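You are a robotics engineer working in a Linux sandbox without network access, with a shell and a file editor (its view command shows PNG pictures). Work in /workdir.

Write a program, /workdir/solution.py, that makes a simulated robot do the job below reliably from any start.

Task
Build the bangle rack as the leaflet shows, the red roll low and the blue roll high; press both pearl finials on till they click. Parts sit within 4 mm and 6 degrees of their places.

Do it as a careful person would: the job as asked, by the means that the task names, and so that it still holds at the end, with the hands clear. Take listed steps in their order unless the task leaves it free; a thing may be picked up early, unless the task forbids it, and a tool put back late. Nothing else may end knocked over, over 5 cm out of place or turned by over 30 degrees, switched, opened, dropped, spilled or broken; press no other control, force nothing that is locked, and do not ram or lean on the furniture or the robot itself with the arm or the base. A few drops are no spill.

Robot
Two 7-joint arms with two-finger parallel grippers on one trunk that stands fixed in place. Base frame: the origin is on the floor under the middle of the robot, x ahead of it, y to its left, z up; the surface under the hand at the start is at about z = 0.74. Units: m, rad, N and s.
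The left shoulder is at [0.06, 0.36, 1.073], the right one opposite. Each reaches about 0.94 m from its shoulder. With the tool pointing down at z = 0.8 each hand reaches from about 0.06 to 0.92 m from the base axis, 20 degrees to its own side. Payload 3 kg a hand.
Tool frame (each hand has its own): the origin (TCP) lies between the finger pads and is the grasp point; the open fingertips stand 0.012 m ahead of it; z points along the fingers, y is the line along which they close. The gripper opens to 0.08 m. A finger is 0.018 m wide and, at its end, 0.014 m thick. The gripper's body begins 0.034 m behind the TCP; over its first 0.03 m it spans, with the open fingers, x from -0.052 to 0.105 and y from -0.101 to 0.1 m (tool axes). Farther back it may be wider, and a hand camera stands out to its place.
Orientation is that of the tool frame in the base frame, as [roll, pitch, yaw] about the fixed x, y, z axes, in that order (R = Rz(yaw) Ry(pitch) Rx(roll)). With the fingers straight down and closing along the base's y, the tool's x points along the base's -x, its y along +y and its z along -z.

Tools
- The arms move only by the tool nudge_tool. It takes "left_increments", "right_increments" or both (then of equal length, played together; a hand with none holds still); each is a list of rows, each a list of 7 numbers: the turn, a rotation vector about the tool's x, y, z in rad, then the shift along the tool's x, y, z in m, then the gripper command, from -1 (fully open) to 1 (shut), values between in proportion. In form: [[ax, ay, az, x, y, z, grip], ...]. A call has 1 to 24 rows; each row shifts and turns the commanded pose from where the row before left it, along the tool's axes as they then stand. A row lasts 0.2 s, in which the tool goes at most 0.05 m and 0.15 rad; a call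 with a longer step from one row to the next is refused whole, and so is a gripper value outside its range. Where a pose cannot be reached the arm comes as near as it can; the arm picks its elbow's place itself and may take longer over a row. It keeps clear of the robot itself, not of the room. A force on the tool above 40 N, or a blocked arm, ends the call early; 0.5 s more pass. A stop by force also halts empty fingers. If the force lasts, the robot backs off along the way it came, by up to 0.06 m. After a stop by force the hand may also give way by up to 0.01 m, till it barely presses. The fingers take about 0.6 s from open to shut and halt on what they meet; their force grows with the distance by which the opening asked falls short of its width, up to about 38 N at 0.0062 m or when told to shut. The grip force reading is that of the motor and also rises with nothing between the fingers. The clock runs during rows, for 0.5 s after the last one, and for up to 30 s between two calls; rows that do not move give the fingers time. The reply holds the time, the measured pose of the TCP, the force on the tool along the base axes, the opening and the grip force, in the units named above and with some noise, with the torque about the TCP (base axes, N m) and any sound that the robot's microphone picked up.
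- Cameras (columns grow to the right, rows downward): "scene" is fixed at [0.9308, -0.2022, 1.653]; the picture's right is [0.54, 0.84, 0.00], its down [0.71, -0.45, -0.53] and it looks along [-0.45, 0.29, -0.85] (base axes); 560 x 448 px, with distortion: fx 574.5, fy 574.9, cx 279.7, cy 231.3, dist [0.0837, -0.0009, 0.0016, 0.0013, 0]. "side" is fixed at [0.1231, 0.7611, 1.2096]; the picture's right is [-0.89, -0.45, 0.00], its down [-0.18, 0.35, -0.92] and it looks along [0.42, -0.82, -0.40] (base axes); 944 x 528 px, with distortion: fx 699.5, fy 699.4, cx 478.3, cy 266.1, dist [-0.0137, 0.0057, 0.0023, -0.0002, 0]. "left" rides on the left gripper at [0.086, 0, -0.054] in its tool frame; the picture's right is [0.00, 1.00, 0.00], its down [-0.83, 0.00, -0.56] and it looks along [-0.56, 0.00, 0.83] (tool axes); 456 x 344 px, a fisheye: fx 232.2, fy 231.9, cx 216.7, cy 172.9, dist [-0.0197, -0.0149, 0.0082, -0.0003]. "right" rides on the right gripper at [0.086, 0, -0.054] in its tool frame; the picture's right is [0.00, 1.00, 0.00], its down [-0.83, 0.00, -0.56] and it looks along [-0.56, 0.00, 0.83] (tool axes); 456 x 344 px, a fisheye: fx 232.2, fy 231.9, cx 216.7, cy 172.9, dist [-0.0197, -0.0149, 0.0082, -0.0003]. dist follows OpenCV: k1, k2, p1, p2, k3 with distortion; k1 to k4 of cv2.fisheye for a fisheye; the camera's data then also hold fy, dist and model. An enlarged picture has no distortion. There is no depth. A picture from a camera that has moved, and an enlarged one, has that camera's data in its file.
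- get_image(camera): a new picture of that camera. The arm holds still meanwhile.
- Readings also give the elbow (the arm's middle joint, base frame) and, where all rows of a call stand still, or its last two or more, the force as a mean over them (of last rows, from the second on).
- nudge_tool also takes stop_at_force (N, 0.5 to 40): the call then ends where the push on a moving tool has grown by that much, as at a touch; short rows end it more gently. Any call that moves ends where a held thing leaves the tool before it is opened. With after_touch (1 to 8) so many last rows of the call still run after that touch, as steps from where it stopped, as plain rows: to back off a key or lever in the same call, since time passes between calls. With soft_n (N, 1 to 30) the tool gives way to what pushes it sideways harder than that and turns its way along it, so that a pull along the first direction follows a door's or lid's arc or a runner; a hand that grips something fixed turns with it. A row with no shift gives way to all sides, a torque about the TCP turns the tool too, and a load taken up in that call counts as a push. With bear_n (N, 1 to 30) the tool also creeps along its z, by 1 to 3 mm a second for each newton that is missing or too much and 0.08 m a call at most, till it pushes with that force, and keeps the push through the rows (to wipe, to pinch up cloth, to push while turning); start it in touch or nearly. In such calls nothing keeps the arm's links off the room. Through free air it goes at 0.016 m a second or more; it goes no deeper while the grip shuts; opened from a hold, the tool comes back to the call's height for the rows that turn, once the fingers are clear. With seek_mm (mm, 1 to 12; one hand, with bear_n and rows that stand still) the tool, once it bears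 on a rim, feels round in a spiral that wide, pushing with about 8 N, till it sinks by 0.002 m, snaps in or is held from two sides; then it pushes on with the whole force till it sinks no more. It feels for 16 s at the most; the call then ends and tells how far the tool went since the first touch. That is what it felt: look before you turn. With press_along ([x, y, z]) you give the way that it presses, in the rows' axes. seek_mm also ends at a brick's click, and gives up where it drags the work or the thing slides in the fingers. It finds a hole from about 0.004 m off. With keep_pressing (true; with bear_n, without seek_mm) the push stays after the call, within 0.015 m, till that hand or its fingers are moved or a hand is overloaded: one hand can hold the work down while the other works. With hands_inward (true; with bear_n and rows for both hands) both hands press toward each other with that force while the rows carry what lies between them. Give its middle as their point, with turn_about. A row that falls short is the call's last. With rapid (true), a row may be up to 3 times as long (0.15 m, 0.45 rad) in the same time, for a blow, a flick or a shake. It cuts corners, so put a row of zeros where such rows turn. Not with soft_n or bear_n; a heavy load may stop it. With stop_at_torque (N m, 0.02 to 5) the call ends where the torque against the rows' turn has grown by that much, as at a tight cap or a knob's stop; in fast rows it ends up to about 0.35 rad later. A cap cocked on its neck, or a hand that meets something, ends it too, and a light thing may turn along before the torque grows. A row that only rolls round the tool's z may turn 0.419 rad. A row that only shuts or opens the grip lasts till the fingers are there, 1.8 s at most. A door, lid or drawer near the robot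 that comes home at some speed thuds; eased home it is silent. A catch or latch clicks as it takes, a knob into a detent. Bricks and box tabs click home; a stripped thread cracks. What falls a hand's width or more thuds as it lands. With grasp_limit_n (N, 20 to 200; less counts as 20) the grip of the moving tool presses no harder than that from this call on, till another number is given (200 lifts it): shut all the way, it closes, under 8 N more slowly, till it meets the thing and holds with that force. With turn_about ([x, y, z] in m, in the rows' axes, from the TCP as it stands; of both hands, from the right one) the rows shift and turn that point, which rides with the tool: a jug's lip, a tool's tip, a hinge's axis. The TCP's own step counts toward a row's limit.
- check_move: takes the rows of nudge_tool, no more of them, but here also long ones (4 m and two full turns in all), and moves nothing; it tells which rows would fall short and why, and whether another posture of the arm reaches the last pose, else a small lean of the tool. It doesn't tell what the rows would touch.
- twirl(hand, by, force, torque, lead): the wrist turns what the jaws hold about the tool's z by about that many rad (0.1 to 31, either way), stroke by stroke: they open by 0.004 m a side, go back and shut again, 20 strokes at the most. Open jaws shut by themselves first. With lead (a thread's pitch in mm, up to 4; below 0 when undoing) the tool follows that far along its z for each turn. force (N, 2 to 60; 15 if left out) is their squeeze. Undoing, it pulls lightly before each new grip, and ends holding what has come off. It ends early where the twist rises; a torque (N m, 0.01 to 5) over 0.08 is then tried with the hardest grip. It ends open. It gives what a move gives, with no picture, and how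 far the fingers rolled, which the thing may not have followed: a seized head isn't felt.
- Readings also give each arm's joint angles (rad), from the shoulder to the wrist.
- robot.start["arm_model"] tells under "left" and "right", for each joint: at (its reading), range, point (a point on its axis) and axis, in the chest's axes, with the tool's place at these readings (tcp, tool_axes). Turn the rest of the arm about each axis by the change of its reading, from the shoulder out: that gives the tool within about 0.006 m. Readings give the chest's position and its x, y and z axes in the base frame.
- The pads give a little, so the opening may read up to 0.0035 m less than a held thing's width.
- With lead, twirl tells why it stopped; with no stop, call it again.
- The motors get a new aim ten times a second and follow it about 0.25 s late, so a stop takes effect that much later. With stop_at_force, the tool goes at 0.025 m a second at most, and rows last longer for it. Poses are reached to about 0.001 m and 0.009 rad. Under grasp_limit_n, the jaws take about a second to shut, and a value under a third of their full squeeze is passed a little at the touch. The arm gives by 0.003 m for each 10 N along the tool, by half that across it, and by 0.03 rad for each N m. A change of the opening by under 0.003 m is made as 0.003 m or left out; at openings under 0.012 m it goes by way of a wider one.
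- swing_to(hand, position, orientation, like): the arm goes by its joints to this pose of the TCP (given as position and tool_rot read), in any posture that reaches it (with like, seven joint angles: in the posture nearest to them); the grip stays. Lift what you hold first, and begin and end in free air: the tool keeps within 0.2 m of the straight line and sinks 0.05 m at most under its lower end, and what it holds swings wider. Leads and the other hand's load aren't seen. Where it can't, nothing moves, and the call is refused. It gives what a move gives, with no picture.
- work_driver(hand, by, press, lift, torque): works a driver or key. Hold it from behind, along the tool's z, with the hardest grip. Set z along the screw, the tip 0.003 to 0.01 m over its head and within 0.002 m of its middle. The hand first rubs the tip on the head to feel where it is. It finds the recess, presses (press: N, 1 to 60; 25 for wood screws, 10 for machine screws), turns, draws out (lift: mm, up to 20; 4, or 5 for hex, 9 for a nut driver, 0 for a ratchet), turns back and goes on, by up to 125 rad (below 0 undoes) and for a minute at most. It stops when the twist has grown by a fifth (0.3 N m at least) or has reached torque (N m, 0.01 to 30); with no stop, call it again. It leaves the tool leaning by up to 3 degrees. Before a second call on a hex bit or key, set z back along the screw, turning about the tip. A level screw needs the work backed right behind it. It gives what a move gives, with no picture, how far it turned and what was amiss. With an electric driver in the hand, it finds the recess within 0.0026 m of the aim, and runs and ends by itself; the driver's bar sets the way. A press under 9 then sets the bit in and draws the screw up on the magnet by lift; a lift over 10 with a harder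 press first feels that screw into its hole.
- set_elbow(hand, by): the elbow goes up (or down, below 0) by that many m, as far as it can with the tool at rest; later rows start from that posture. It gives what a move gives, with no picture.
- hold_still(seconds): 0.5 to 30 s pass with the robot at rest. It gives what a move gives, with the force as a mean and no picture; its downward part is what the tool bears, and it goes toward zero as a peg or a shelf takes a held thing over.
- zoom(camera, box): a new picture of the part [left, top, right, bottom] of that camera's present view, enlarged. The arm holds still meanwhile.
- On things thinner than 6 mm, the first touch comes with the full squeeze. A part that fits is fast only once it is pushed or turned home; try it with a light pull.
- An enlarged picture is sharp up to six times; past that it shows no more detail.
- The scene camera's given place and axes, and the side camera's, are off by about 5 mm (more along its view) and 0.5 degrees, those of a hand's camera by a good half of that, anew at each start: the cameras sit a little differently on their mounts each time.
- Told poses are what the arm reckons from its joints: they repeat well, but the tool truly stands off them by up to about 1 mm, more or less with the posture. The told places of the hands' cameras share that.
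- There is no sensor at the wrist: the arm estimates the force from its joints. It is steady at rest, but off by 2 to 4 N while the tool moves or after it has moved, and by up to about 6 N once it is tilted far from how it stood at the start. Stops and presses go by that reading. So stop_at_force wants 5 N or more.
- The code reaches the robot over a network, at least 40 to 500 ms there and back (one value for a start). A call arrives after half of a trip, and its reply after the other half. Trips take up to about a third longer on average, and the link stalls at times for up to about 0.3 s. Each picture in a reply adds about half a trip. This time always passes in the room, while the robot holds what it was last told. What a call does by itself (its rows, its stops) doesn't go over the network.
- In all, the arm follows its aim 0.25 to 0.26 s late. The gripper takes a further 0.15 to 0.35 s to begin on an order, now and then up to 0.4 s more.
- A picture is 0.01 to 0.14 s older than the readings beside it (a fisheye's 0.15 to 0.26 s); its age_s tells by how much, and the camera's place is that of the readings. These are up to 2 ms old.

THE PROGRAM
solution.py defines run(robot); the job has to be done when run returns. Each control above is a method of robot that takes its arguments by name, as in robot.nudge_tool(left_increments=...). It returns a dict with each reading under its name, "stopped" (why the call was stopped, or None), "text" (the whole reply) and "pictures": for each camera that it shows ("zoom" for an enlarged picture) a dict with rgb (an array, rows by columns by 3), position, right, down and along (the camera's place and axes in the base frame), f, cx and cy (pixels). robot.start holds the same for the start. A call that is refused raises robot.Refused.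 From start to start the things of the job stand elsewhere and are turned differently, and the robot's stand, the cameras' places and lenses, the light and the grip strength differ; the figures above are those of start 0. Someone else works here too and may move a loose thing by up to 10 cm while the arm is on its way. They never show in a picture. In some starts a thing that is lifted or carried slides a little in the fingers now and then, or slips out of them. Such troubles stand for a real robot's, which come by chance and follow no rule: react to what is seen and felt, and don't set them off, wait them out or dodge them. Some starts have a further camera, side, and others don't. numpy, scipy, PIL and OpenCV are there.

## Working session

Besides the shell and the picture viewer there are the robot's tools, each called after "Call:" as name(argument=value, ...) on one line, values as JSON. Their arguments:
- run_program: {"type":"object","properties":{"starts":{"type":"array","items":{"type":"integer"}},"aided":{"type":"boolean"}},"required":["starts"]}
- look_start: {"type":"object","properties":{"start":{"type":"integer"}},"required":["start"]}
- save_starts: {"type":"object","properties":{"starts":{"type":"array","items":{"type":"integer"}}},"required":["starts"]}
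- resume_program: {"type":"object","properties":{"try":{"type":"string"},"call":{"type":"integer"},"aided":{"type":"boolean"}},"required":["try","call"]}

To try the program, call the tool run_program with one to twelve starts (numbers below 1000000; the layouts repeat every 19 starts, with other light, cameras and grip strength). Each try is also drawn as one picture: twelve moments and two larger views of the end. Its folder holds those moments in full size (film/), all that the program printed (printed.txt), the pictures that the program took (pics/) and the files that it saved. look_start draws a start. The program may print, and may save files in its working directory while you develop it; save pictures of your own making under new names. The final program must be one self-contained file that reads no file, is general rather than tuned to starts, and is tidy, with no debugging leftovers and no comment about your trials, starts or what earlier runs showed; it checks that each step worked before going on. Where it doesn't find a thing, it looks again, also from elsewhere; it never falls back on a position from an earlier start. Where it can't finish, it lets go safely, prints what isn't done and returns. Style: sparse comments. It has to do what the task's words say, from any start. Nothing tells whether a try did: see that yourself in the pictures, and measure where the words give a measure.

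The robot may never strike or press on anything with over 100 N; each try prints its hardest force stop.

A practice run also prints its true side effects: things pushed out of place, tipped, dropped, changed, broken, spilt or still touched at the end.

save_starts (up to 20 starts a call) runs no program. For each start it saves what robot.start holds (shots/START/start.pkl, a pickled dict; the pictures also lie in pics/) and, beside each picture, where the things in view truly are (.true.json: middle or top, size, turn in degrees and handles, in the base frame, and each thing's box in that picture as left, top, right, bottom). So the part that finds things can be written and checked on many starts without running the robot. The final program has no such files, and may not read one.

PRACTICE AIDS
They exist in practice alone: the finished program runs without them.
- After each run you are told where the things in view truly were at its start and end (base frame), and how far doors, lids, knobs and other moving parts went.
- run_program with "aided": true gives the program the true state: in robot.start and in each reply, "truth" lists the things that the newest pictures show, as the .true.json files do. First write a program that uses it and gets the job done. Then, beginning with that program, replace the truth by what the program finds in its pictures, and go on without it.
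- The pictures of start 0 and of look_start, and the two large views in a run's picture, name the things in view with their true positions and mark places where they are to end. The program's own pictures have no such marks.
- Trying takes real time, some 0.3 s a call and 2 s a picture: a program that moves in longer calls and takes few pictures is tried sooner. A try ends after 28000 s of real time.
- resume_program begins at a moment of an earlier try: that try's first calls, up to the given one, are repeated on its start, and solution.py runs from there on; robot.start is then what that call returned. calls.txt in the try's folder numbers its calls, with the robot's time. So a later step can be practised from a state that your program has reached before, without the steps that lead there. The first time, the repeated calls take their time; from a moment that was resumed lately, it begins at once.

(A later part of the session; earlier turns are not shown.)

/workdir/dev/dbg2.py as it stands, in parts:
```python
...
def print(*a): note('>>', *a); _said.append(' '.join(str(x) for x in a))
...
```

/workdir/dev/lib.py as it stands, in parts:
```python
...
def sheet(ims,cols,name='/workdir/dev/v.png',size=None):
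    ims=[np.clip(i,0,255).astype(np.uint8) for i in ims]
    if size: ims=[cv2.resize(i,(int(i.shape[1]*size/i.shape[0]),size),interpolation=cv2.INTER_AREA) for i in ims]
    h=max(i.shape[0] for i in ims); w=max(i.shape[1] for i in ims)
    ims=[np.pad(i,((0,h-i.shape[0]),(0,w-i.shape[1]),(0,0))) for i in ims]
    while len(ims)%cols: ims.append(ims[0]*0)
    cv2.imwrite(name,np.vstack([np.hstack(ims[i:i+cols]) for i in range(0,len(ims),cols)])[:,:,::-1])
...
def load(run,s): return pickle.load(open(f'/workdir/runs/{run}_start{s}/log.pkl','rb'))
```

```bash
cd /workdir; cut -c1-230 runs/013_start19/notes.txt | head -150
```

```text
   #5 nudge_tool ["left joints allow a turn about the tool's z of: [4.189, -1.571]"]
   #9 nudge_tool ["left joints allow a turn about the tool's z of: [4.887, -1.396]"]
   #12 nudge_tool ["left joints allow a turn about the tool's z of: [1.92, -4.363]"]
   #15 nudge_tool ["left joints allow a turn about the tool's z of: [3.316, -2.793]"]
   #18 nudge_tool ["left joints allow a turn about the tool's z of: [1.92, -3.665]"]
   #21 nudge_tool ["left joints allow a turn about the tool's z of: [1.92, -3.665]"]
   #22 nudge_tool ["left joints allow a turn about the tool's z of: [3.316, -3.665]"]
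   #23 nudge_tool ["left joints allow a turn about the tool's z of: [3.316, -3.665]", 'stopped in row 2 (left hand): TOUCH']
   #25 nudge_tool ["left joints allow a turn about the tool's z of: [3.316, -2.967]"]
#25 t38 calibrate left sh 0.94 board [-0.7  0.2  0. ] [-0.  2.  3.]
   #26 nudge_tool ["left joints allow a turn about the tool's z of: [3.316, -2.967]"]
   #27 nudge_tool ["left joints allow a turn about the tool's z of: [3.316, -2.967]"]
   #35 nudge_tool ["right joints allow a turn about the tool's z of: [1.396, -4.887]"]
   #39 nudge_tool ["right joints allow a turn about the tool's z of: [1.222, -4.887]"]
   #42 nudge_tool ["right joints allow a turn about the tool's z of: [4.189, -1.92]"]
   #45 nudge_tool ["right joints allow a turn about the tool's z of: [2.793, -3.491]"]
   #48 nudge_tool ["right joints allow a turn about the tool's z of: [3.665, -3.316]"]
   #51 nudge_tool ["right joints allow a turn about the tool's z of: [3.665, -3.316]"]
   #52 nudge_tool ["right joints allow a turn about the tool's z of: [3.491, -3.316]"]
   #53 nudge_tool ["right joints allow a turn about the tool's z of: [3.491, -3.316]", 'stopped in row 2 (right hand): the force on the tool passed its limit at 40 N (the readings are from after the stop); the commanded pose is no
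   #55 nudge_tool ["right joints allow a turn about the tool's z of: [2.967, -3.316]"]
#55 t82 calibrate right sh 0.89 board [ 0.  -0.1  0.5] [-0. -0. -0.]
   #56 nudge_tool ["right joints allow a turn about the tool's z of: [2.793, -3.316]"]
   #57 nudge_tool ["right joints allow a turn about the tool's z of: [2.793, -3.316]"]
#63 t92 spot True left end L16 sh 0.50 est [ 45.1 149.5  71.2] err [ 0.1 -0.5  1.2] yaw -90.0 tilt 0
#63 t92 spot True right end L16 sh 0.84 est [  35.3 -150.6   70.5] err [ 0.3 -0.6  0.5] yaw 90.0 tilt 0
#63 t92 spot True tie rail L16 sh 0.94 est [-110.5   -0.5   13.8] err [-0.5 -0.5 -0.2] yaw -90.0 tilt 0
#63 t92 spot True red roll L16 sh 0.80 est [-29.6 233.8  15.2] err [ 0.4 -1.2 -3.8] yaw -15.0 tilt 6
#63 t92 spot True blue roll L16 sh 0.69 est [   7.5 -294.7    5.4] err [ 1.5  0.3 -6.6] yaw -95.0 tilt 15
   #65 nudge_tool ["right joints allow a turn about the tool's z of: [2.967, -3.84]"]
   #68 nudge_tool ["right joints allow a turn about the tool's z of: [3.491, -3.84]"]
   #70 nudge_tool ["right joints allow a turn about the tool's z of: [0.698, -5.76]"]
      hole n2 tilt 145 dark 0.000 h 7.7 miss 0.0
#72 t108 study_finial True finial L18 sh 1.00 est [-135.   -45.9    7.7] err [ 0.   0.1 -0.3] yaw -99.0 tilt 0 hole None
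#72 t108 spot True finial L18 sh 1.00 est [-135.   -45.9    7.7] err [ 0.   0.1 -0.3] yaw -99.0 tilt 0
   #73 nudge_tool ["right joints allow a turn about the tool's z of: [0.698, -5.061]"]
   #75 nudge_tool ["right joints allow a turn about the tool's z of: [3.665, -3.665]"]
   #78 nudge_tool ["right joints allow a turn about the tool's z of: [3.142, -2.793]"]
   #80 nudge_tool ["right joints allow a turn about the tool's z of: [1.745, -5.411]"]
      hole n2 tilt 142 dark 0.000 h 7.7 miss 0.0
#82 t126 study_finial True finial L20 sh 1.00 est [-151.    -7.    -4.3] err [ 0.   0.  -0.3] yaw 174.0 tilt 0 hole None
#82 t126 spot True finial L20 sh 1.00 est [-151.    -7.    -4.3] err [ 0.   0.  -0.3] yaw 174.0 tilt 0
#82 t126 plan_build red roll left c0.69 hand [-29.58 233.76  14.25  -0.27   0.     0.02] w0.050
#82 t126 plan_build blue roll right c0.61 hand [   6.09 -306.57    4.      1.45    0.     -0.03] w0.050
#82 t126 plan_build finial right c0.83 hand [-134.99  -45.86   13.3     0.26    0.      0.  ] w0.025
#82 t126 plan_build finial left c2.00 hand [-155.11   -6.99    1.97   -0.      0.     -0.17] w0.034
   #83 nudge_tool ["right joints allow a turn about the tool's z of: [1.047, -4.887]"]
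   #85 nudge_tool ["left joints allow a turn about the tool's z of: [2.793, -2.793]"]
   #88 nudge_tool ["left joints allow a turn about the tool's z of: [2.793, -2.793]"]
   #90 nudge_tool ["left joints allow a turn about the tool's z of: [1.222, -5.061]"]
#92 t144 study True left end L22 sh 0.84 est [ 45.5 149.7  71. ] err [ 0.5 -0.3  1. ] yaw -90.0 tilt 0 off 85.2
#92 t144 plan_build left end left c0.09 hand [ 64.37 149.87 111.55   0.    -0.    -0.  ] w0.030
   #93 nudge_tool ["left joints allow a turn about the tool's z of: [1.222, -4.538]"]
   #95 nudge_tool ["left joints allow a turn about the tool's z of: [4.538, -1.92]"]
   #96 nudge_tool ["left joints allow a turn about the tool's z of: [4.538, -1.92]"]
   #99 nudge_tool ["left joints allow a turn about the tool's z of: [4.538, -1.92]"]
   #100 nudge_tool ["left joints allow a turn about the tool's z of: [4.538, -2.443]"]
   #101 nudge_tool ["left joints allow a turn about the tool's z of: [4.538, -2.443]"]
   #102 nudge_tool ["left joints allow a turn about the tool's z of: [4.538, -1.92]"]
#104 t161 check_hold left end L24 sh 0.88 est [ 45.6 149.  101.2] err [ 0.6 -1.   0.2] yaw -90.0 tilt 0 tool [ 64.1 149.5 142.5] F [-1.3 -1.2  1. ] w 0.0077 grip [ 23.6  -0.7 111.7]
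   #105 nudge_tool ["left joints allow a turn about the tool's z of: [4.712, -1.745]"]
#107 t165 check_hold left end L25 sh 0.96 est [  5.3  74.8 111.6] err [ 0.3 -1.2  0.6] yaw -90.0 tilt 0 tool [ 24.1  75.4 152.7] F [-1.2  0.2  0.5] w 0.0077 grip [ 23.8  -0.6 111.6]
#108 t165 seen_goal L26 sh 0.99 shift [ 1.2 -0.1 -0.3]
   #109 nudge_tool ["left joints allow a turn about the tool's z of: [4.712, -1.745]"]
   #111 nudge_tool ["left joints allow a turn about the tool's z of: [4.712, -2.269]", 'stopped in row 2 (left hand): TOUCH']
#111 t171 press left end L26 sh 0.96 est [  5.3  74.8 111.6] err [-0.7 -1.2 36.6] yaw -90.0 tilt 0 tool [ 24.8  75.6 116.2] F [-1.3 -0.7  3.2] w 0.0077 grip [ 23.8  -0.6 111.6]
   #112 nudge_tool ["left joints allow a turn about the tool's z of: [4.712, -2.269]"]
   #113 nudge_tool ["left joints allow a turn about the tool's z of: [4.712, -1.745]"]
   #114 nudge_tool ["left joints allow a turn about the tool's z of: [4.014, -1.571]"]
   #115 nudge_tool ["left joints allow a turn about the tool's z of: [4.014, -1.571]"]
   #117 nudge_tool ["left joints allow a turn about the tool's z of: [2.618, -2.967]"]
   #120 nudge_tool ["left joints allow a turn about the tool's z of: [2.618, -2.967]"]
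   #122 nudge_tool ["left joints allow a turn about the tool's z of: [5.585, -0.175]"]
#124 t189 study True left end L28 sh 0.86 est [ 6.7 75.4 75.2] err [ 0.7 -0.6  1.2] yaw -90.0 tilt 0 off 2.2
>> done: left end
#124 t189 plan_build red roll left c0.69 hand [-29.58 233.76  14.25  -0.27   0.     0.02] w0.050
#124 t189 plan_build blue roll right c0.61 hand [   6.09 -306.57    4.      1.45    0.     -0.03] w0.050
#124 t189 plan_build finial right c0.83 hand [-134.99  -45.86   13.3     0.26    0.      0.  ] w0.025
#124 t189 plan_build finial left c2.00 hand [-155.11   -6.99    1.97   -0.      0.     -0.17] w0.034
   #125 nudge_tool ["left joints allow a turn about the tool's z of: [5.585, -0.175]"]
   #127 nudge_tool ["left joints allow a turn about the tool's z of: [3.491, -2.443]"]
   #130 nudge_tool ["left joints allow a turn about the tool's z of: [3.84, -2.443]"]
   #132 nudge_tool ["left joints allow a turn about the tool's z of: [1.222, -4.887]"]
#134 t205 study True right end L30 sh 0.91 est [  34.7 -150.1   70.8] err [-0.3 -0.1  0.8] yaw 90.0 tilt 0 off 180.2
#134 t205 plan_build right end right c0.65 hand [  15.61 -149.95  111.3     3.14    0.      0.  ] w0.030
   #135 nudge_tool ["left joints allow a turn about the tool's z of: [1.222, -4.712]"]
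   #138 nudge_tool ["right joints allow a turn about the tool's z of: [5.411, -1.047]"]
   #139 nudge_tool ["right joints allow a turn about the tool's z of: [5.411, -1.047]"]
   #142 nudge_tool ["right joints allow a turn about the tool's z of: [5.411, -1.047]"]
   #143 nudge_tool ["right joints allow a turn about the tool's z of: [5.411, -1.571]"]
   #144 nudge_tool ["right joints allow a turn about the tool's z of: [5.411, -1.571]"]
   #145 nudge_tool ["right joints allow a turn about the tool's z of: [5.411, -1.047]"]
#147 t225 check_hold right end L32 sh 0.90 est [  33.8 -149.6  100. ] err [-1.2  0.4 -0. ] yaw 90.0 tilt 1 tool [  15.7 -149.4  141.7] F [ 0.4 -0.4 -1.9] w 0.0077 grip [ 22.5  -0.4 112.3]
   #148 nudge_tool ["right joints allow a turn about the tool's z of: [2.618, -3.84]"]
   #149 nudge_tool ["right joints allow a turn about the tool's z of: [2.094, -4.363]"]
#151 t234 check_hold right end L33 sh 0.95 est [  4.2 -75.4 112.9] err [ 0.2 -0.4 -0.1] yaw -90.0 tilt 0 tool [ 23.4 -74.8 153.6] F [ 0.6 -0.5 -1.1] w 0.0077 grip [ 23.3  -0.5 111.4]
#152 t234 seen_goal L34 sh 0.91 shift [ 0.5  0.1 -0.3]
   #153 nudge_tool ["right joints allow a turn about the tool's z of: [2.094, -4.887]"]
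   #155 nudge_tool ["right joints allow a turn about the tool's z of: [2.094, -4.887]", 'stopped in row 2 (right hand): TOUCH']
#155 t240 press right end L34 sh 0.95 est [  4.2 -75.4 112.9] err [-1.8 -1.4 37.9] yaw -90.0 tilt 0 tool [ 24.8 -74.5 115.7] F [1.1 0.2 0.6] w 0.0077 grip [ 23.3  -0.5 111.4]
   #156 nudge_tool ["right joints allow a turn about the tool's z of: [2.094, -4.887]"]
   #157 nudge_tool ["right joints allow a turn about the tool's z of: [2.094, -4.887]"]
   #158 nudge_tool ["right joints allow a turn about the tool's z of: [1.571, -4.189]"]
   #159 nudge_tool ["right joints allow a turn about the tool's z of: [1.571, -4.189]"]
   #161 nudge_tool ["right joints allow a turn about the tool's z of: [2.793, -2.793]"]
   #164 nudge_tool ["right joints allow a turn about the tool's z of: [2.793, -2.793]"]
   #166 nudge_tool ["right joints allow a turn about the tool's z of: [0.349, -5.585]"]
#168 t258 study True right end L36 sh 0.88 est [  5.5 -74.4  75.3] err [-0.5 -0.4  1.3] yaw -90.0 tilt 0 off 1.2
>> done: right end
#168 t258 plan_build red roll left c0.69 hand [-29.58 233.76  14.25  -0.27   0.     0.02] w0.050
#168 t258 plan_build blue roll right c0.61 hand [   6.09 -306.57    4.      1.45    0.     -0.03] w0.050
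#168 t258 plan_build finial right c0.83 hand [-134.99  -45.86   13.3     0.26    0.      0.  ] w0.025
#168 t258 plan_build finial left c2.00 hand [-155.11   -6.99    1.97   -0.      0.     -0.17] w0.034
   #169 nudge_tool ["right joints allow a turn about the tool's z of: [0.349, -5.934]"]
   #171 nudge_tool ["right joints allow a turn about the tool's z of: [2.793, -2.793]"]
   #174 nudge_tool ["right joints allow a turn about the tool's z of: [2.967, -2.793]"]
   #176 nudge_tool ["right joints allow a turn about the tool's z of: [5.061, -1.396]"]
#178 t274 study True tie rail L38 sh 0.93 est [-110.1    0.    14.9] err [-0.1  0.   0.9] yaw -90.0 tilt 0 off 141.3
#178 t274 plan_build tie rail left c0.59 hand [-110.1     0.03   16.87   -1.57   -0.01    0.  ] w0.020
   #179 nudge_tool ["right joints allow a turn about the tool's z of: [4.538, -1.222]"]
   #182 nudge_tool ["left joints allow a turn about the tool's z of: [3.491, -3.665]"]
   #183 nudge_tool ["left joints allow a turn about the tool's z of: [3.491, -3.665]"]
   #186 nudge_tool ["left joints allow a turn about the tool's z of: [3.491, -3.665]"]
   #187 nudge_tool ["left joints allow a turn about the tool's z of: [3.491, -3.665]"]
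   #188 nudge_tool ["left joints allow a turn about the tool's z of: [3.491, -3.665]"]
   #189 nudge_tool ["left joints allow a turn about the tool's z of: [3.491, -3.665]"]
#191 t294 check_hold tie rail L40 sh 0.95 est [-110.9    1.5   44.4] err [0.1 1.5 0.4] yaw -90.0 tilt 0 tool [-110.5    0.7   46.1] F [-0.9 -0.3 -0.1] w 0.0036 grip [ 0.8 -0.5 15.7]
   #192 nudge_tool ["left joints allow a turn about the tool's z of: [2.793, -3.665]"]
#194 t299 check_hold tie rail L41 sh 0.98 est [  0.3   1.  149.3] err [-0.7  2.  -0.7] yaw -90.0 tilt 0 tool [  0.8  -0.7 152.8] F [-1.2 -0.5  0.6] w 0.0036 grip [ 1.9 -0.5 17.5]
#195 t299 seen_goal L42 sh 0.83 shift [0.4 0.5 0.2]
   #196 nudge_tool ["left joints allow a turn about the tool's z of: [2.793, -3.665]"]
   #198 nudge_tool ["left joints allow a turn about the tool's z of: [3.316, -3.665]", 'stopped in row 2 (left hand): TOUCH']
#198 t304 press tie rail L42 sh 0.98 est [  0.3   1.  149.3] err [-0.7  2.  40.3] yaw -90.0 tilt 5 tool [  0.9  -1.3 111.5] F [-2.   0.3  0.3] w 0.0036 grip [ 1.9 -0.5 17.5]
#200 t306 check_hold tie rail L43 sh 0.86 est [  0.6   0.4 112. ] err [-0.4  1.4  2. ] yaw -90.0 tilt 5 tool [  1.1  -1.5 111.9] F [-1.9  0.1  0.4] w 0.0036 grip [ 2.6 -0.5 13.8]
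   #201 nudge_tool ["left joints allow a turn about the tool's z of: [3.316, -3.665]"]
#203 t308 check_hold tie rail L44 sh 0.94 est [  0.6   1.1 121.8] err [-0.4  2.1 -0.2] yaw -90.0 tilt 5 tool [  1.   -1.3 124.1] F [-0.2 -1.2  1.8] w 0.0036 grip [ 3.8 -0.4 16.2]
   #204 nudge_tool ["left joints allow a turn about the tool's z of: [3.316, -3.665]"]
   #206 nudge_tool ["left joints allow a turn about the tool's z of: [3.316, -3.665]", 'stopped in row 2 (left hand): TOUCH']
#206 t313 press tie rail L44 sh 0.94 est [  0.6   1.1 121.8] err [-0.4  3.1 18.8] yaw -90.0 tilt 0 tool [  1.   -1.8 105. ] F [-0.7  1.   1.4] w 0.0036 grip [ 3.8 -0.4 16.2]
   #207 nudge_tool ["left joints allow a turn about the tool's z of: [3.316, -3.665]"]
   #208 nudge_tool ["left joints allow a turn about the tool's z of: [3.316, -3.665]"]
   #209 nudge_tool ["left joints allow a turn about the tool's z of: [2.618, -3.142]"]
   #210 nudge_tool ["left joints allow a turn about the tool's z of: [2.618, -3.142]"]
#216 t329 study True tie rail L46 sh 0.82 est [  0.8  -0.  103.7] err [-0.2 -0.   0.7] yaw -90.0 tilt 0 off 1.4
>> done: tie rail
#216 t329 plan_build blue roll right c0.61 hand [   6.09 -306.57    4.      1.45    0.     -0.03] w0.050
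#216 t329 plan_build finial right c0.83 hand [-134.99  -45.86   13.3     0.26    0.      0.  ] w0.025
#216 t329 plan_build finial left c2.00 hand [-155.11   -6.99    1.97   -0.      0.     -0.17] w0.034
   #218 nudge_tool ["left joints allow a turn about the tool's z of: [1.745, -3.84]"]
   #221 nudge_tool ["left joints allow a turn about the tool's z of: [1.745, -3.84]"]
```

View /workdir/runs/013_start19/film.png

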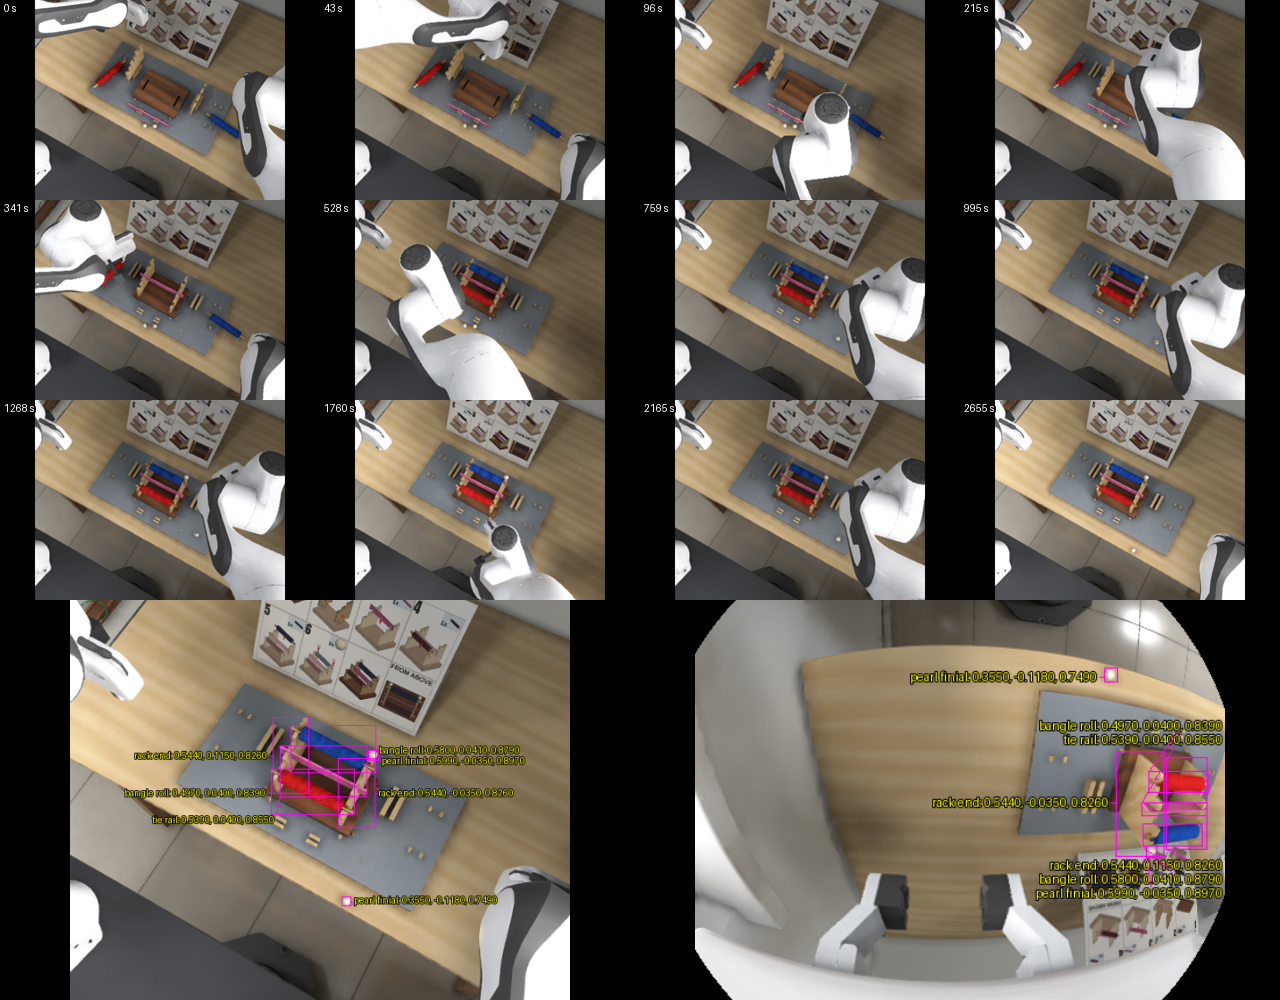

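```bash
cd /workdir; grep -v "joints allow a turn about the tool's z of: [^]]*\]\"\]" runs/013_start19/notes.txt | sed 's/"[a-z]* joints allow[^"]*", //' | cut -c1-260 | awk 'NR>=64' | grep -v "plan_build finial" | head -130
```

```text
#237 t360 check_hold red roll L50 sh 0.79 est [-30.9 234.1  42.4] err [ 1.1  0.1 -0.6] yaw -13.0 tilt 10 tool [-30.8 234.4  47.6] F [-1.2  0.6  0.8] w 0.0272 grip [ 0.4 -0.3  5.2]
#240 t367 check_hold red roll L51 sh 0.87 est [-41.7   0.  129.2] err [-0.7  0.  -0.8] yaw -89.0 tilt 30 tool [-43.1  -1.  134.3] F [0.4 0.4 0.9] w 0.0272 grip [ 1.  -0.4  5.3]
#241 t367 seen_goal L52 sh 0.94 shift [0.4 0.3 0.1]
   #244 nudge_tool ['stopped in row 2 (left hand): TOUCH']
#244 t372 press red roll L52 sh 0.87 est [-41.7   0.  129.2] err [-0.7  0.  42.2] yaw -90.0 tilt 30 tool [-42.8  -0.9  91.3] F [-1.7  1.8  1.5] w 0.0272 grip [ 1.  -0.4  5.3]
#257 t391 study True red roll L54 sh 0.86 est [-41.4   0.1  87.7] err [0.6 0.1 0.7] yaw -90.0 tilt 34 off 1.1
>> done: red roll
#267 t408 study True blue roll L56 sh 0.65 est [   6.3 -295.8   12.7] err [0.3 0.2 0.7] yaw -95.0 tilt 15 off 323.8
#267 t408 plan_build blue roll right c0.31 hand [   6.32 -295.68   11.71    1.48    0.     -0.14] w0.050
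#279 t424 check_hold blue roll L58 sh 0.79 est [   6.5 -296.3   42.5] err [0.5 0.7 0.5] yaw -95.0 tilt 14 tool [   6.4 -296.3   41.5] F [-0.3 -0.1 -1.1] w 0.0272 grip [-0.1 -0.1 -1. ]
   #280 nudge_tool ['heard: thud', 'stopped in row 8 (right hand): the held thing left the tool; the commanded pose is now the measured one']
>> trouble: the right hand was stopped: stopped in row 8 (right hand): the held thing left the tool; the commanded pose is now the measured one
#282 t430 recover 
#286 t435 spot True blue roll L59 sh 0.78 est [   7.5 -297.1    4.4] err [ 1.5  0.9 -7.6] yaw -95.0 tilt 15
#294 t447 study True blue roll L61 sh 0.77 est [   6.1 -297.8   12.8] err [0.1 0.2 0.8] yaw -95.0 tilt 15 off 325.6
#294 t447 plan_build blue roll right c0.31 hand [   6.09 -297.63   11.83    1.49    0.     -0.15] w0.050
#304 t460 check_hold blue roll L63 sh 0.76 est [   5.8 -296.7   41.6] err [-0.2  0.3 -0.4] yaw -95.0 tilt 15 tool [   5.7 -296.8   40.8] F [-0.8 -0.2 -1.4] w 0.0272 grip [-0.2 -0.1 -0.8]
#307 t466 check_hold blue roll L64 sh 0.86 est [ 43.   -0.3 169.2] err [-0.  -0.3  0.2] yaw -90.0 tilt 12 tool [ 42.8  -0.1 168.3] F [ 0.   0.2 -0.2] w 0.0272 grip [ 0.2 -0.1 -0.8]
#308 t466 seen_goal L65 sh 0.91 shift [1. 0. 0.]
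   #311 nudge_tool ['stopped in row 2 (right hand): TOUCH']
#311 t472 press blue roll L65 sh 0.86 est [ 43.   -0.3 169.2] err [-0.  -1.3 42.2] yaw -90.0 tilt 12 tool [ 42.8   0.8 125.9] F [0.3 1.1 1.6] w 0.0272 grip [ 0.2 -0.1 -0.8]
#321 t488 study True blue roll L67 sh 0.68 est [ 42.8   1.  127.5] err [-0.2 -0.   0.5] yaw -90.0 tilt 11 off 1.5
>> done: blue roll
      hole n2 tilt 142 dark 0.000 h 7.9 miss 0.1
      hole n3 tilt 81 dark 0.000 h 7.8 miss 0.1
      hole n4 tilt 81 dark 0.000 h 7.8 miss 0.2
      hole n5 tilt 81 dark 0.000 h 7.8 miss 0.2
      hole n6 tilt 66 dark 0.000 h 7.8 miss 0.2
#350 t542 study_finial True finial L73 sh 1.00 est [-135.   -46.     7.8] err [ 0.  -0.  -0.2] yaw -99.0 tilt 0 hole 0.0
#362 t560 check_hold finial L75 sh 0.82 est [-136.5  -44.4   38.4] err [-1.5  1.6  0.4] yaw -99.0 tilt 2 tool [-135.3  -46.4   43. ] F [ 0.   1.1 -0.5] w 0.0160 grip [0.6 2.3 4.6]
#366 t568 check_hold finial L76 sh 0.52 est [ 59.8 -74.7 166.5] err [-0.2  2.3  0.5] yaw -144.0 tilt 2 tool [ 59.2 -77.  171.1] F [-0.5  0.7  0.6] w 0.0160 grip [0.6 2.3 4.6]
#367 t568 seen_goal L77 sh 0.96 shift [ 0.8 -0.5 -0. ]
   #370 nudge_tool ['stopped in row 1 (right hand): TOUCH']
#370 t572 press finial L77 sh 0.52 est [ 59.8 -74.7 166.5] err [-1.2  3.3 13.5] yaw -144.0 tilt 2 tool [ 60.6 -77.5 157.7] F [0.8 0.  0.4] w 0.0160 grip [0.6 2.3 4.6]
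#372 t573 check_hold finial L78 sh 0.54 est [ 61.1 -75.1 153.1] err [0.1 2.9 0.1] yaw -144.0 tilt 2 tool [ 60.5 -77.4 157.7] F [0.6 0.  0.6] w 0.0160 grip [0.6 2.3 4.6]
   #373 nudge_tool ['the right tool went since the first touch: [-0.0002, -0.0024, 0.0]']
#373 t591 seek tool [ 60.9 -79.2 157.5]
#378 t595 check_hold finial L79 sh 0.62 est [ 60.5 -80.8 164. ] err [-1.5 -1.8 -1. ] yaw -145.0 tilt 1 tool [ 61.  -78.9 169.2] F [-0.5 -0.6 -0.6] w 0.0160 grip [-0.5 -1.8  5.2]
   #381 nudge_tool ['stopped in row 1 (right hand): TOUCH']
#381 t600 press finial L79 sh 0.62 est [ 60.5 -80.8 164. ] err [-2.5 -7.8 18. ] yaw -144.0 tilt 2 tool [ 62.2 -72.9 150.8] F [-0.1  0.   2.9] w 0.0160 grip [-0.5 -1.8  5.2]
   #382 nudge_tool ['heard: snap']
#382 t601 press finial L79 sh 0.62 est [ 60.5 -80.8 164. ] err [-2.5 -7.8 19. ] yaw -143.0 tilt 1 tool [ 62.7 -72.4 149.1] F [-0.3  0.4 20. ] w 0.0160 grip [-0.5 -1.8  5.2]
>> done: finial
      hole n2 tilt 142 dark 0.000 h 7.6 miss 0.2
      hole n3 tilt 91 dark 0.187 h 7.6 miss 0.2
#402 t636 study_finial True finial L83 sh 0.90 est [-150.8   -6.9   -4.4] err [ 0.2  0.1 -0.4] yaw 174.0 tilt 0 hole 91.0
#402 t636 plan_aside finial right c4.67 hand [-155.47   -6.92    3.24    0.      0.     -0.21] w0.034 cpu3.1
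#414 t659 check_hold finial L85 sh 0.50 est [-151.3   -6.5   25.3] err [-0.3 -0.5 -0.7] yaw 174.0 tilt 0 tool [-156.5   -6.5   33.2] F [ 1.2 -0.8 -0.5] w 0.0166 grip [-3.4  0.   8.9]
#417 t664 check_hold finial L86 sh 0.30 est [ -94.1 -224.4   41.6] err [-0.1 -0.4 -0.4] yaw 172.0 tilt 45 tool [ -92.  -224.3   50.8] F [-1.6 -0.9  1.4] w 0.0166 grip [-3.4  0.   8.9]
   #418 nudge_tool ['stopped in row 2 (right hand): TOUCH']
      hole n2 tilt 145 dark 0.594 h 9.4 miss 0.0
#430 t685 study_finial True finial L88 sh 1.00 est [ -69.2 -218.     9.4] err [0.8 0.  1.4] yaw 35.0 tilt 143 hole 145.0
#430 t685 plan_aside finial right c8.79 hand [ -72.43 -218.85   17.21    0.26   -0.     -0.4 ] w0.034 cpu89.1
#442 t734 check_hold finial L90 sh 0.59 est [ -69.6 -220.6   39.9] err [ 0.4 -2.6  2.9] yaw 35.0 tilt 143 tool [ -73.7 -219.    46.4] F [ 0.4 -0.4 -0.1] w 0.0164 grip [-0.7 -2.6  7.4]
#445 t738 check_hold finial L91 sh 0.67 est [ -94.9 -225.4   41.7] err [ 3.1 -2.4  1.7] yaw 98.0 tilt 87 tool [ -91.5 -222.8   48.3] F [ 0.2 -1.   1. ] w 0.0164 grip [-0.7 -2.6  7.4]
   #446 nudge_tool ['stopped in row 2 (right hand): TOUCH']
      hole n2 tilt 82 dark 0.112 h 9.0 miss 0.2
#458 t762 study_finial True finial L93 sh 1.00 est [ -95.6 -223.1    9. ] err [ 0.4 -0.1  1. ] yaw 112.0 tilt 80 hole 82.0
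#458 t762 plan_aside finial right c2.34 hand [-100.27 -223.11   16.13    3.14    0.      0.58] w0.034 cpu97.6
>> trouble: the right hand does not reach its aim
#469 t807 recover 
      hole n2 tilt 81 dark 0.113 h 9.0 miss 0.1
#479 t826 study_finial True finial L96 sh 1.00 est [ -95.5 -223.     9. ] err [ 0.5 -0.   1. ] yaw 112.0 tilt 80 hole 81.0
#479 t826 plan_aside finial right c2.21 hand [-100.11 -223.03   16.09    3.14    0.      0.58] w0.034 cpu92.7
>> trouble: the right hand does not reach its aim
#490 t871 recover 
      hole n2 tilt 82 dark 0.127 h 8.7 miss 0.0
#500 t891 study_finial True finial L99 sh 1.00 est [ -95.6 -222.9    8.7] err [0.4 0.1 0.7] yaw 112.0 tilt 80 hole 82.0
#500 t891 plan_aside finial right c3.15 hand [ -97.36 -222.94   17.      0.      0.     -0.21] w0.034 cpu86.3
#512 t940 check_hold finial L101 sh 0.56 est [ -98.1 -223.2   44.2] err [-1.1 -0.2  6.2] yaw 111.0 tilt 80 tool [ -97.7 -223.    47.1] F [-0.8 -0.1 -0.1] w 0.0160 grip [ 1.  -0.2  2.8]
#515 t943 check_hold finial L102 sh 0.57 est [ -94.9 -224.4   41.5] err [ 0.1 -0.4  6.5] yaw 130.0 tilt 69 tool [ -93.9 -224.2   44.3] F [0.3 0.1 0.9] w 0.0160 grip [ 1.  -0.2  2.8]
   #516 nudge_tool ['stopped in row 2 (right hand): TOUCH']
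      hole n2 tilt 179 dark 0.249 h 9.3 miss 0.2
#528 t963 study_finial True finial L104 sh 1.00 est [-111.1 -223.8    9.3] err [-0.1  0.2  1.3] yaw 17.0 tilt 180 hole 179.0
#528 t963 plan_aside finial right c12.20 hand [-112.78 -226.68   17.15    1.05    0.     -0.4 ] w0.034 cpu77.9
#540 t1009 check_hold finial L106 sh 0.81 est [-109.1 -220.1   37.7] err [ 1.9  3.9 -0.3] yaw 17.0 tilt 180 tool [-113.2 -227.9   47. ] F [ 0.8 -0.5  0.6] w 0.0167 grip [-4.5  0.3 12. ]
#543 t1014 check_hold finial L107 sh 0.89 est [ -94.7 -224.5   40.2] err [ 2.3  2.5 -5.8] yaw 1.0 tilt 124 tool [ -93.5 -222.1   54.1] F [-0.9 -1.1 -0.2] w 0.0167 grip [-5.4 -0.2 13.1]
      hole n2 tilt 144 dark 0.000 h 9.2 miss 0.1
      hole n3 tilt 116 dark 0.068 h 9.2 miss 0.1
#561 t1046 study_finial True finial L110 sh 0.90 est [ -97.6 -226.     9.2] err [0.4 1.  1.2] yaw -4.0 tilt 120 hole 116.0
#561 t1046 plan_aside finial right c5.67 hand [ -99.22 -228.93   17.03    1.05    0.     -0.4 ] w0.034 cpu80.7
#573 t1093 check_hold finial L112 sh 1.00 est [ -96.8 -224.3   39.1] err [1.2 1.7 1.1] yaw -6.0 tilt 120 tool [ -99.4 -229.1   47.1] F [ 0.9 -0.1  0.2] w 0.0166 grip [-1.9  0.1  9.6]
#576 t1097 check_hold finial L113 sh 1.00 est [ -94.4 -225.1   40. ] err [ 1.6  1.9 -3. ] yaw -44.0 tilt 64 tool [ -92.7 -222.    50.5] F [-0.3 -0.6  0.1] w 0.0166 grip [-2.9 -0.1 10.8]
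   #577 nudge_tool ['stopped in row 1 (right hand): TOUCH']
#594 t1129 study_finial False finial L116 sh 0.16 est [-105.8 -230.6   -2. ] err [  6.2  13.4 -10. ] yaw -28.0 tilt 143 hole None
      hole n2 tilt 142 dark 0.340 h 9.2 miss 0.1
#605 t1145 study_finial True finial L119 sh 0.96 est [-112.5 -244.1    9.2] err [-0.5 -0.1  1.2] yaw -28.0 tilt 143 hole 142.0
#605 t1145 spot True finial L119 sh 0.96 est [-112.5 -244.1    9.2] err [-0.5 -0.1  1.2] yaw -28.0 tilt 143
      hole n2 tilt 142 dark 0.335 h 9.2 miss 0.0
#615 t1161 study_finial True finial L121 sh 0.96 est [-112.6 -244.4    9.2] err [-0.6 -0.4  1.2] yaw -28.0 tilt 143 hole 142.0
#615 t1161 plan_aside finial right c8.40 hand [-110.29 -240.4    16.31    1.05   -0.      0.58] w0.034 cpu70.5
#627 t1208 check_hold finial L123 sh 1.00 est [-112.1 -243.9   37.8] err [-0.1  0.1 -0.2] yaw -28.0 tilt 144 tool [-110.  -240.4   46.3] F [-0.7 -1.   0.3] w 0.0167 grip [-1.3  0.   9.3]
#630 t1213 check_hold finial L124 sh 0.93 est [ -92.3 -220.5   40.4] err [ 2.7  4.5 -0.6] yaw -29.0 tilt 87 tool [ -97.3 -229.3   49.2] F [ 1.3 -0.7 -0.1] w 0.0167 grip [-5.9 -0.  12.1]
   #631 nudge_tool ['stopped in row 1 (right hand): TOUCH']
      hole n2 tilt 125 dark 0.426 h 9.1 miss 0.0
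#643 t1236 study_finial True finial L126 sh 1.00 est [ -83.6 -211.6    9.1] err [0.4 0.4 1.1] yaw -43.0 tilt 120 hole 125.0
#643 t1236 plan_aside finial right c6.70 hand [ -85.93 -213.98   16.95    0.79    0.     -0.4 ] w0.034 cpu89.6
#655 t1282 check_hold finial L128 sh 0.88 est [ -84.  -212.    40.7] err [-0.   1.   1.7] yaw -44.0 tilt 123 tool [ -86.4 -215.5   46.4] F [0.4 0.2 0.3] w 0.0162 grip [-1.6  0.8  7. ]
   #656 nudge_tool ['stopped in row 11 (right hand): the held thing left the tool; the commanded pose is now the measured one']
>> trouble: the right hand was stopped: stopped in row 11 (right hand): the held thing left the tool; the commanded pose is now the measured one
#658 t1289 recover 
      hole n2 tilt 143 dark 0.331 h 9.4 miss 0.0
#670 t1307 study_finial True finial L131 sh 0.92 est [-101.5 -233.8    9.4] err [-0.5 -0.8  1.4] yaw -10.0 tilt 143 hole 143.0
#670 t1307 spot True finial L131 sh 0.92 est [-101.5 -233.8    9.4] err [-0.5 -0.8  1.4] yaw -10.0 tilt 143
      hole n2 tilt 143 dark 0.376 h 9.2 miss 0.0
#680 t1323 study_finial True finial L133 sh 0.92 est [-101.5 -233.8    9.2] err [-0.5 -0.8  1.2] yaw -10.0 tilt 143 hole 143.0
#680 t1323 plan_aside finial right c8.55 hand [ -98.25 -230.57   16.38    0.79   -0.      0.58] w0.034 cpu83.9
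#692 t1370 check_hold finial L135 sh 1.00 est [-100.9 -233.5   38.6] err [0.1 0.5 0.6] yaw -10.0 tilt 143 tool [ -97.6 -230.1   46.7] F [-0.7 -0.9  0. ] w 0.0167 grip [-0.5 -0.   9.3]
#695 t1375 check_hold finial L136 sh 0.93 est [ -92.6 -221.2   40.7] err [ 2.4  3.8 -0.3] yaw -29.0 tilt 88 tool [ -97.1 -228.7   49.8] F [-0.3 -1.4  1. ] w 0.0167 grip [-4.6 -0.1 11.8]
   #696 nudge_tool ['stopped in row 1 (right hand): TOUCH']
      hole n2 tilt 141 dark 0.080 h 9.4 miss 0.1
#708 t1398 study_finial True finial L138 sh 0.83 est [ -93.3 -212.6    9.4] err [-0.3  0.4  1.4] yaw 19.0 tilt 143 hole 141.0
#708 t1398 plan_aside finial right c8.30 hand [ -90.97 -214.98   17.21    2.36    0.     -0.4 ] w0.034 cpu83.1
#718 t1440 check_hold finial L140 sh 1.00 est [ -93.2 -213.8   39.5] err [ 0.8  0.2 -1.5] yaw 20.0 tilt 140 tool [ -91.3 -215.6   47.3] F [-0.8 -0.6 -1.3] w 0.0160 grip [0.7 0.  8.2]
#721 t1444 check_hold finial L141 sh 1.00 est [ -95.5 -222.6   40.6] err [-0.5  1.4 -0.4] yaw 18.0 tilt 86 tool [ -96.7 -220.6   47.3] F [ 0.4  0.1 -0.6] w 0.0160 grip [-1.7 -0.1  6.9]
   #722 nudge_tool ['stopped in row 1 (right hand): TOUCH']
      hole n2 tilt 144 dark 0.000 h 9.0 miss 0.0
      hole n3 tilt 82 dark 0.004 h 9.1 miss 0.1
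      hole n4 tilt 61 dark 0.000 h 9.1 miss 0.1
      hole n5 tilt 61 dark 0.000 h 9.0 miss 0.2
      hole n6 tilt 61 dark 0.000 h 9.0 miss 0.2
#752 t1499 study_finial True finial L147 sh 0.85 est [ -95.3 -223.9    9. ] err [-0.3  1.1  0. ] yaw 22.0 tilt 77 hole None
#752 t1499 plan_aside finial right c0.00 hand [ -95.34 -223.92   13.31    0.      0.      0.  ] w0.034
#762 t1511 check_hold finial L149 sh 0.78 est [ -93.9 -222.3   37.6] err [ 1.1  1.7 -1.4] yaw 21.0 tilt 78 tool [ -95.5 -223.8   42.9] F [-0.5 -0.8 -0.5] w 0.0162 grip [-1.6  1.5  5.4]
#765 t1514 check_hold finial L150 sh 0.81 est [ -93.6 -224.6   39.8] err [ 2.4  1.4 -2.2] yaw 21.0 tilt 78 tool [ -96.7 -225.9   46.3] F [-1.6 -0.4  1.1] w 0.0162 grip [-3.1  1.2  6.6]
   #766 nudge_tool ['stopped in row 1 (right hand): TOUCH']
      hole n2 tilt 144 dark 0.000 h 9.0 miss 0.2
      hole n3 tilt 77 dark 0.004 h 9.0 miss 0.2
      hole n4 tilt 61 dark 0.000 h 9.1 miss 0.2
      hole n5 tilt 61 dark 0.000 h 9.0 miss 0.3
```

```bash
cd /workdir; for d in runs/010_* runs/012_* runs/013_*; do echo $d $(stat -c %y $d/calls.txt | cut -c12-19) $(wc -l < $d/calls.txt) $(ls $d/pics | grep -c png); done; sed -n 50,56p runs/013_start19/calls.txt | cut -c1-300
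```

```text
runs/010_start0 00:00:00 79 5
runs/010_start114 00:00:00 79 5
runs/010_start133 00:00:00 79 5
runs/010_start152 00:00:00 105 5
runs/010_start171 00:00:00 79 5
runs/010_start190 00:00:00 101 5
runs/010_start209 00:00:00 79 5
runs/010_start228 00:00:00 79 5
runs/010_start247 00:00:00 79 5
runs/010_start266 00:00:00 79 5
runs/010_start76 00:00:00 79 5
runs/010_start95 00:00:00 79 5
runs/012_start1 00:00:00 109 31
runs/012_start11 00:00:00 115 33
runs/012_start12 00:00:00 107 30
runs/012_start15 00:00:00 35 11
runs/012_start17 00:00:00 64 19
runs/012_start18 00:00:00 108 31
runs/012_start2 00:00:00 112 32
runs/012_start6 00:00:00 114 33
runs/013_start19 00:00:00 1463 294
50 72.4 s zoom
51 74.2 s nudge_tool
52 76.9 s nudge_tool
53 79.0 s nudge_tool
54 80.2 s hold_still
55 82.2 s nudge_tool
56 83.2 s nudge_tool
```

```bash
cd /workdir/dev; cat > t9.py <<'E'
from lib import *
L=load('013',19)
idx=[int(a) for a in sys.argv[2:]]
ims=[]
for i in idx:
    im=np.ascontiguousarray(L[i]['picture']['rgb'][...,:3]); im=cv2.resize(im,(int(im.shape[1]*260/im.shape[0]),260),interpolation=cv2.INTER_AREA)
    cv2.putText(im,str(i),(3,14),0,0.5,(255,255,0),1); ims.append(im)
    print(i,L[i]['picture']['rgb'].shape,round(L[i]['picture']['f']),end='; ')
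sheet(ims,int(sys.argv[1]))
E
python3 t9.py 5 74 75 76 77 78 81 82 83 85 86 90 101 106 112 123 142 143 144 145 146
```

```text
74 (456, 456, 3) 1701; 75 (456, 456, 3) 981; 76 (456, 456, 3) 979; 77 (456, 456, 3) 1125; 78 (456, 456, 3) 979; 81 (456, 456, 3) 1701; 82 (456, 456, 3) 1701; 83 (456, 456, 3) 1697; 85 (456, 456, 3) 990; 86 (456, 456, 3) 990; 90 (456, 456, 3) 1000; 101 (456, 456, 3) 1005; 106 (456, 456, 3) 1001; 112 (456, 456, 3) 1006; 123 (456, 456, 3) 1005; 142 (456, 456, 3) 1701; 143 (456, 456, 3) 1701; 144 (456, 456, 3) 1701; 145 (456, 456, 3) 1701; 146 (456, 456, 3) 1701; 
```

View /workdir/dev/v.png

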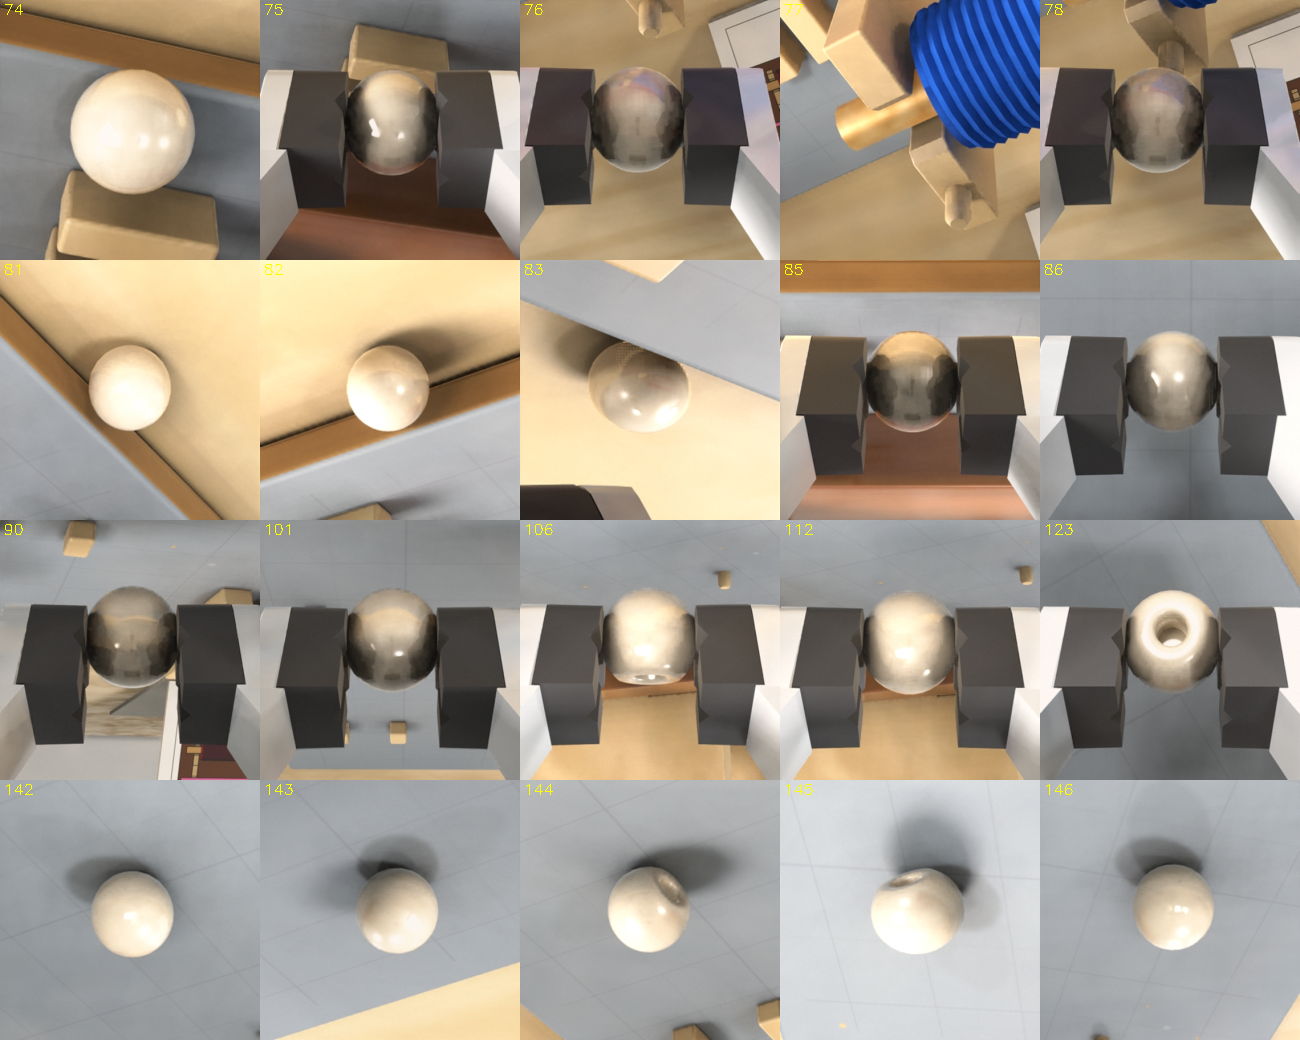

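```bash
cd /workdir; grep -n ">>" runs/013_start19/notes.txt | cut -c1-200 | tail -12; grep -n "^   #4[5-6][0-9]" runs/013_start19/notes.txt | cut -c1-400; grep "#53 " runs/013_start19/notes.txt; grep -c ELBOW runs/013_start19/notes.txt; sed -n 457,470p runs/013_start19/calls.txt; grep "study_finial True" runs/013_start19/notes.txt | awk '{print $6}' | tr '\n' ' '
```

```text
176:>> done: red roll
194:>> trouble: the right hand was stopped: stopped in row 8 (right hand): the held thing left the tool; the commanded pose is now the measured one
224:>> done: blue roll
271:>> done: finial
330:>> trouble: the right hand does not reach its aim
345:>> trouble: the right hand does not reach its aim
465:>> trouble: the right hand was stopped: stopped in row 11 (right hand): the held thing left the tool; the commanded pose is now the measured one
642:>> trouble: a finial does not stand on its flat
861:>> trouble: a finial does not stand on its flat
1037:>> trouble: the right hand was stopped: stopped in row 10 (right hand): the held thing left the tool; the commanded pose is now the measured one
1041:>> stopped: the right hand was stopped: stopped in row 10 (right hand): the held thing left the tool; the commanded pose is now the measured one
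1042:>> not done: finial
318:   #450 nudge_tool ["right joints allow a turn about the tool's z of: [1.745, -4.887]"]
319:   #451 nudge_tool ["right joints allow a turn about the tool's z of: [2.967, -3.665]"]
320:   #454 nudge_tool ["right joints allow a turn about the tool's z of: [2.618, -3.665]"]
321:   #456 nudge_tool ["right joints allow a turn about the tool's z of: [5.061, -1.92]"]
325:   #459 nudge_tool ["right joints allow a turn about the tool's z of: [4.712, -1.571]"]
326:   #460 nudge_tool ["right joints allow a turn about the tool's z of: [4.712, -1.571]"]
327:   #463 nudge_tool ['right hand out of reach, approached as far as the arm can: row 1 (row 1: joint 6 at its end (1 is at the shoulder); short by 0.012 m and 0.0 rad)', "right joints allow a turn about the tool's z of: [4.538, -1.396]"]
328:   #465 nudge_tool ['right hand out of reach, approached as far as the arm can: row 1 (row 1: joint 6 at its end (1 is at the shoulder); short by 0.009 m and 0.0 rad)', "right joints allow a turn about the tool's z of: [4.538, -1.396]"]
329:   #467 nudge_tool ['right hand out of reach, approached as far as the arm can: row 1 (row 1: joint 6 at its end (1 is at the shoulder); short by 0.007 m and 0.0 rad)', "right joints allow a turn about the tool's z of: [4.538, -1.396]"]
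331:   #469 nudge_tool ["right joints allow a turn about the tool's z of: [5.411, -0.524]"]
   #53 nudge_tool ["right joints allow a turn about the tool's z of: [3.491, -3.316]", 'stopped in row 2 (right hand): the force on the tool passed its limit at 40 N (the readings are from after the stop); the commanded pose is now the measured one']
0
457 761.9 s hold_still
458 762.1 s zoom
459 794.9 s nudge_tool
460 796.5 s nudge_tool
461 797.6 s hold_still
462 797.9 s zoom
463 798.9 s nudge_tool
464 800.1 s hold_still
465 801.0 s nudge_tool
466 802.2 s hold_still
467 803.1 s nudge_tool
468 804.4 s hold_still
469 806.6 s nudge_tool
470 808.1 s nudge_tool
L18 L20 L73 L83 L88 L93 L96 L99 L104 L110 L119 L121 L126 L131 L133 L138 L147 L156 L165 L174 L183 L192 L201 L210 L219 L228 L237 L246 L255 L264 L273 L280 L287 
```

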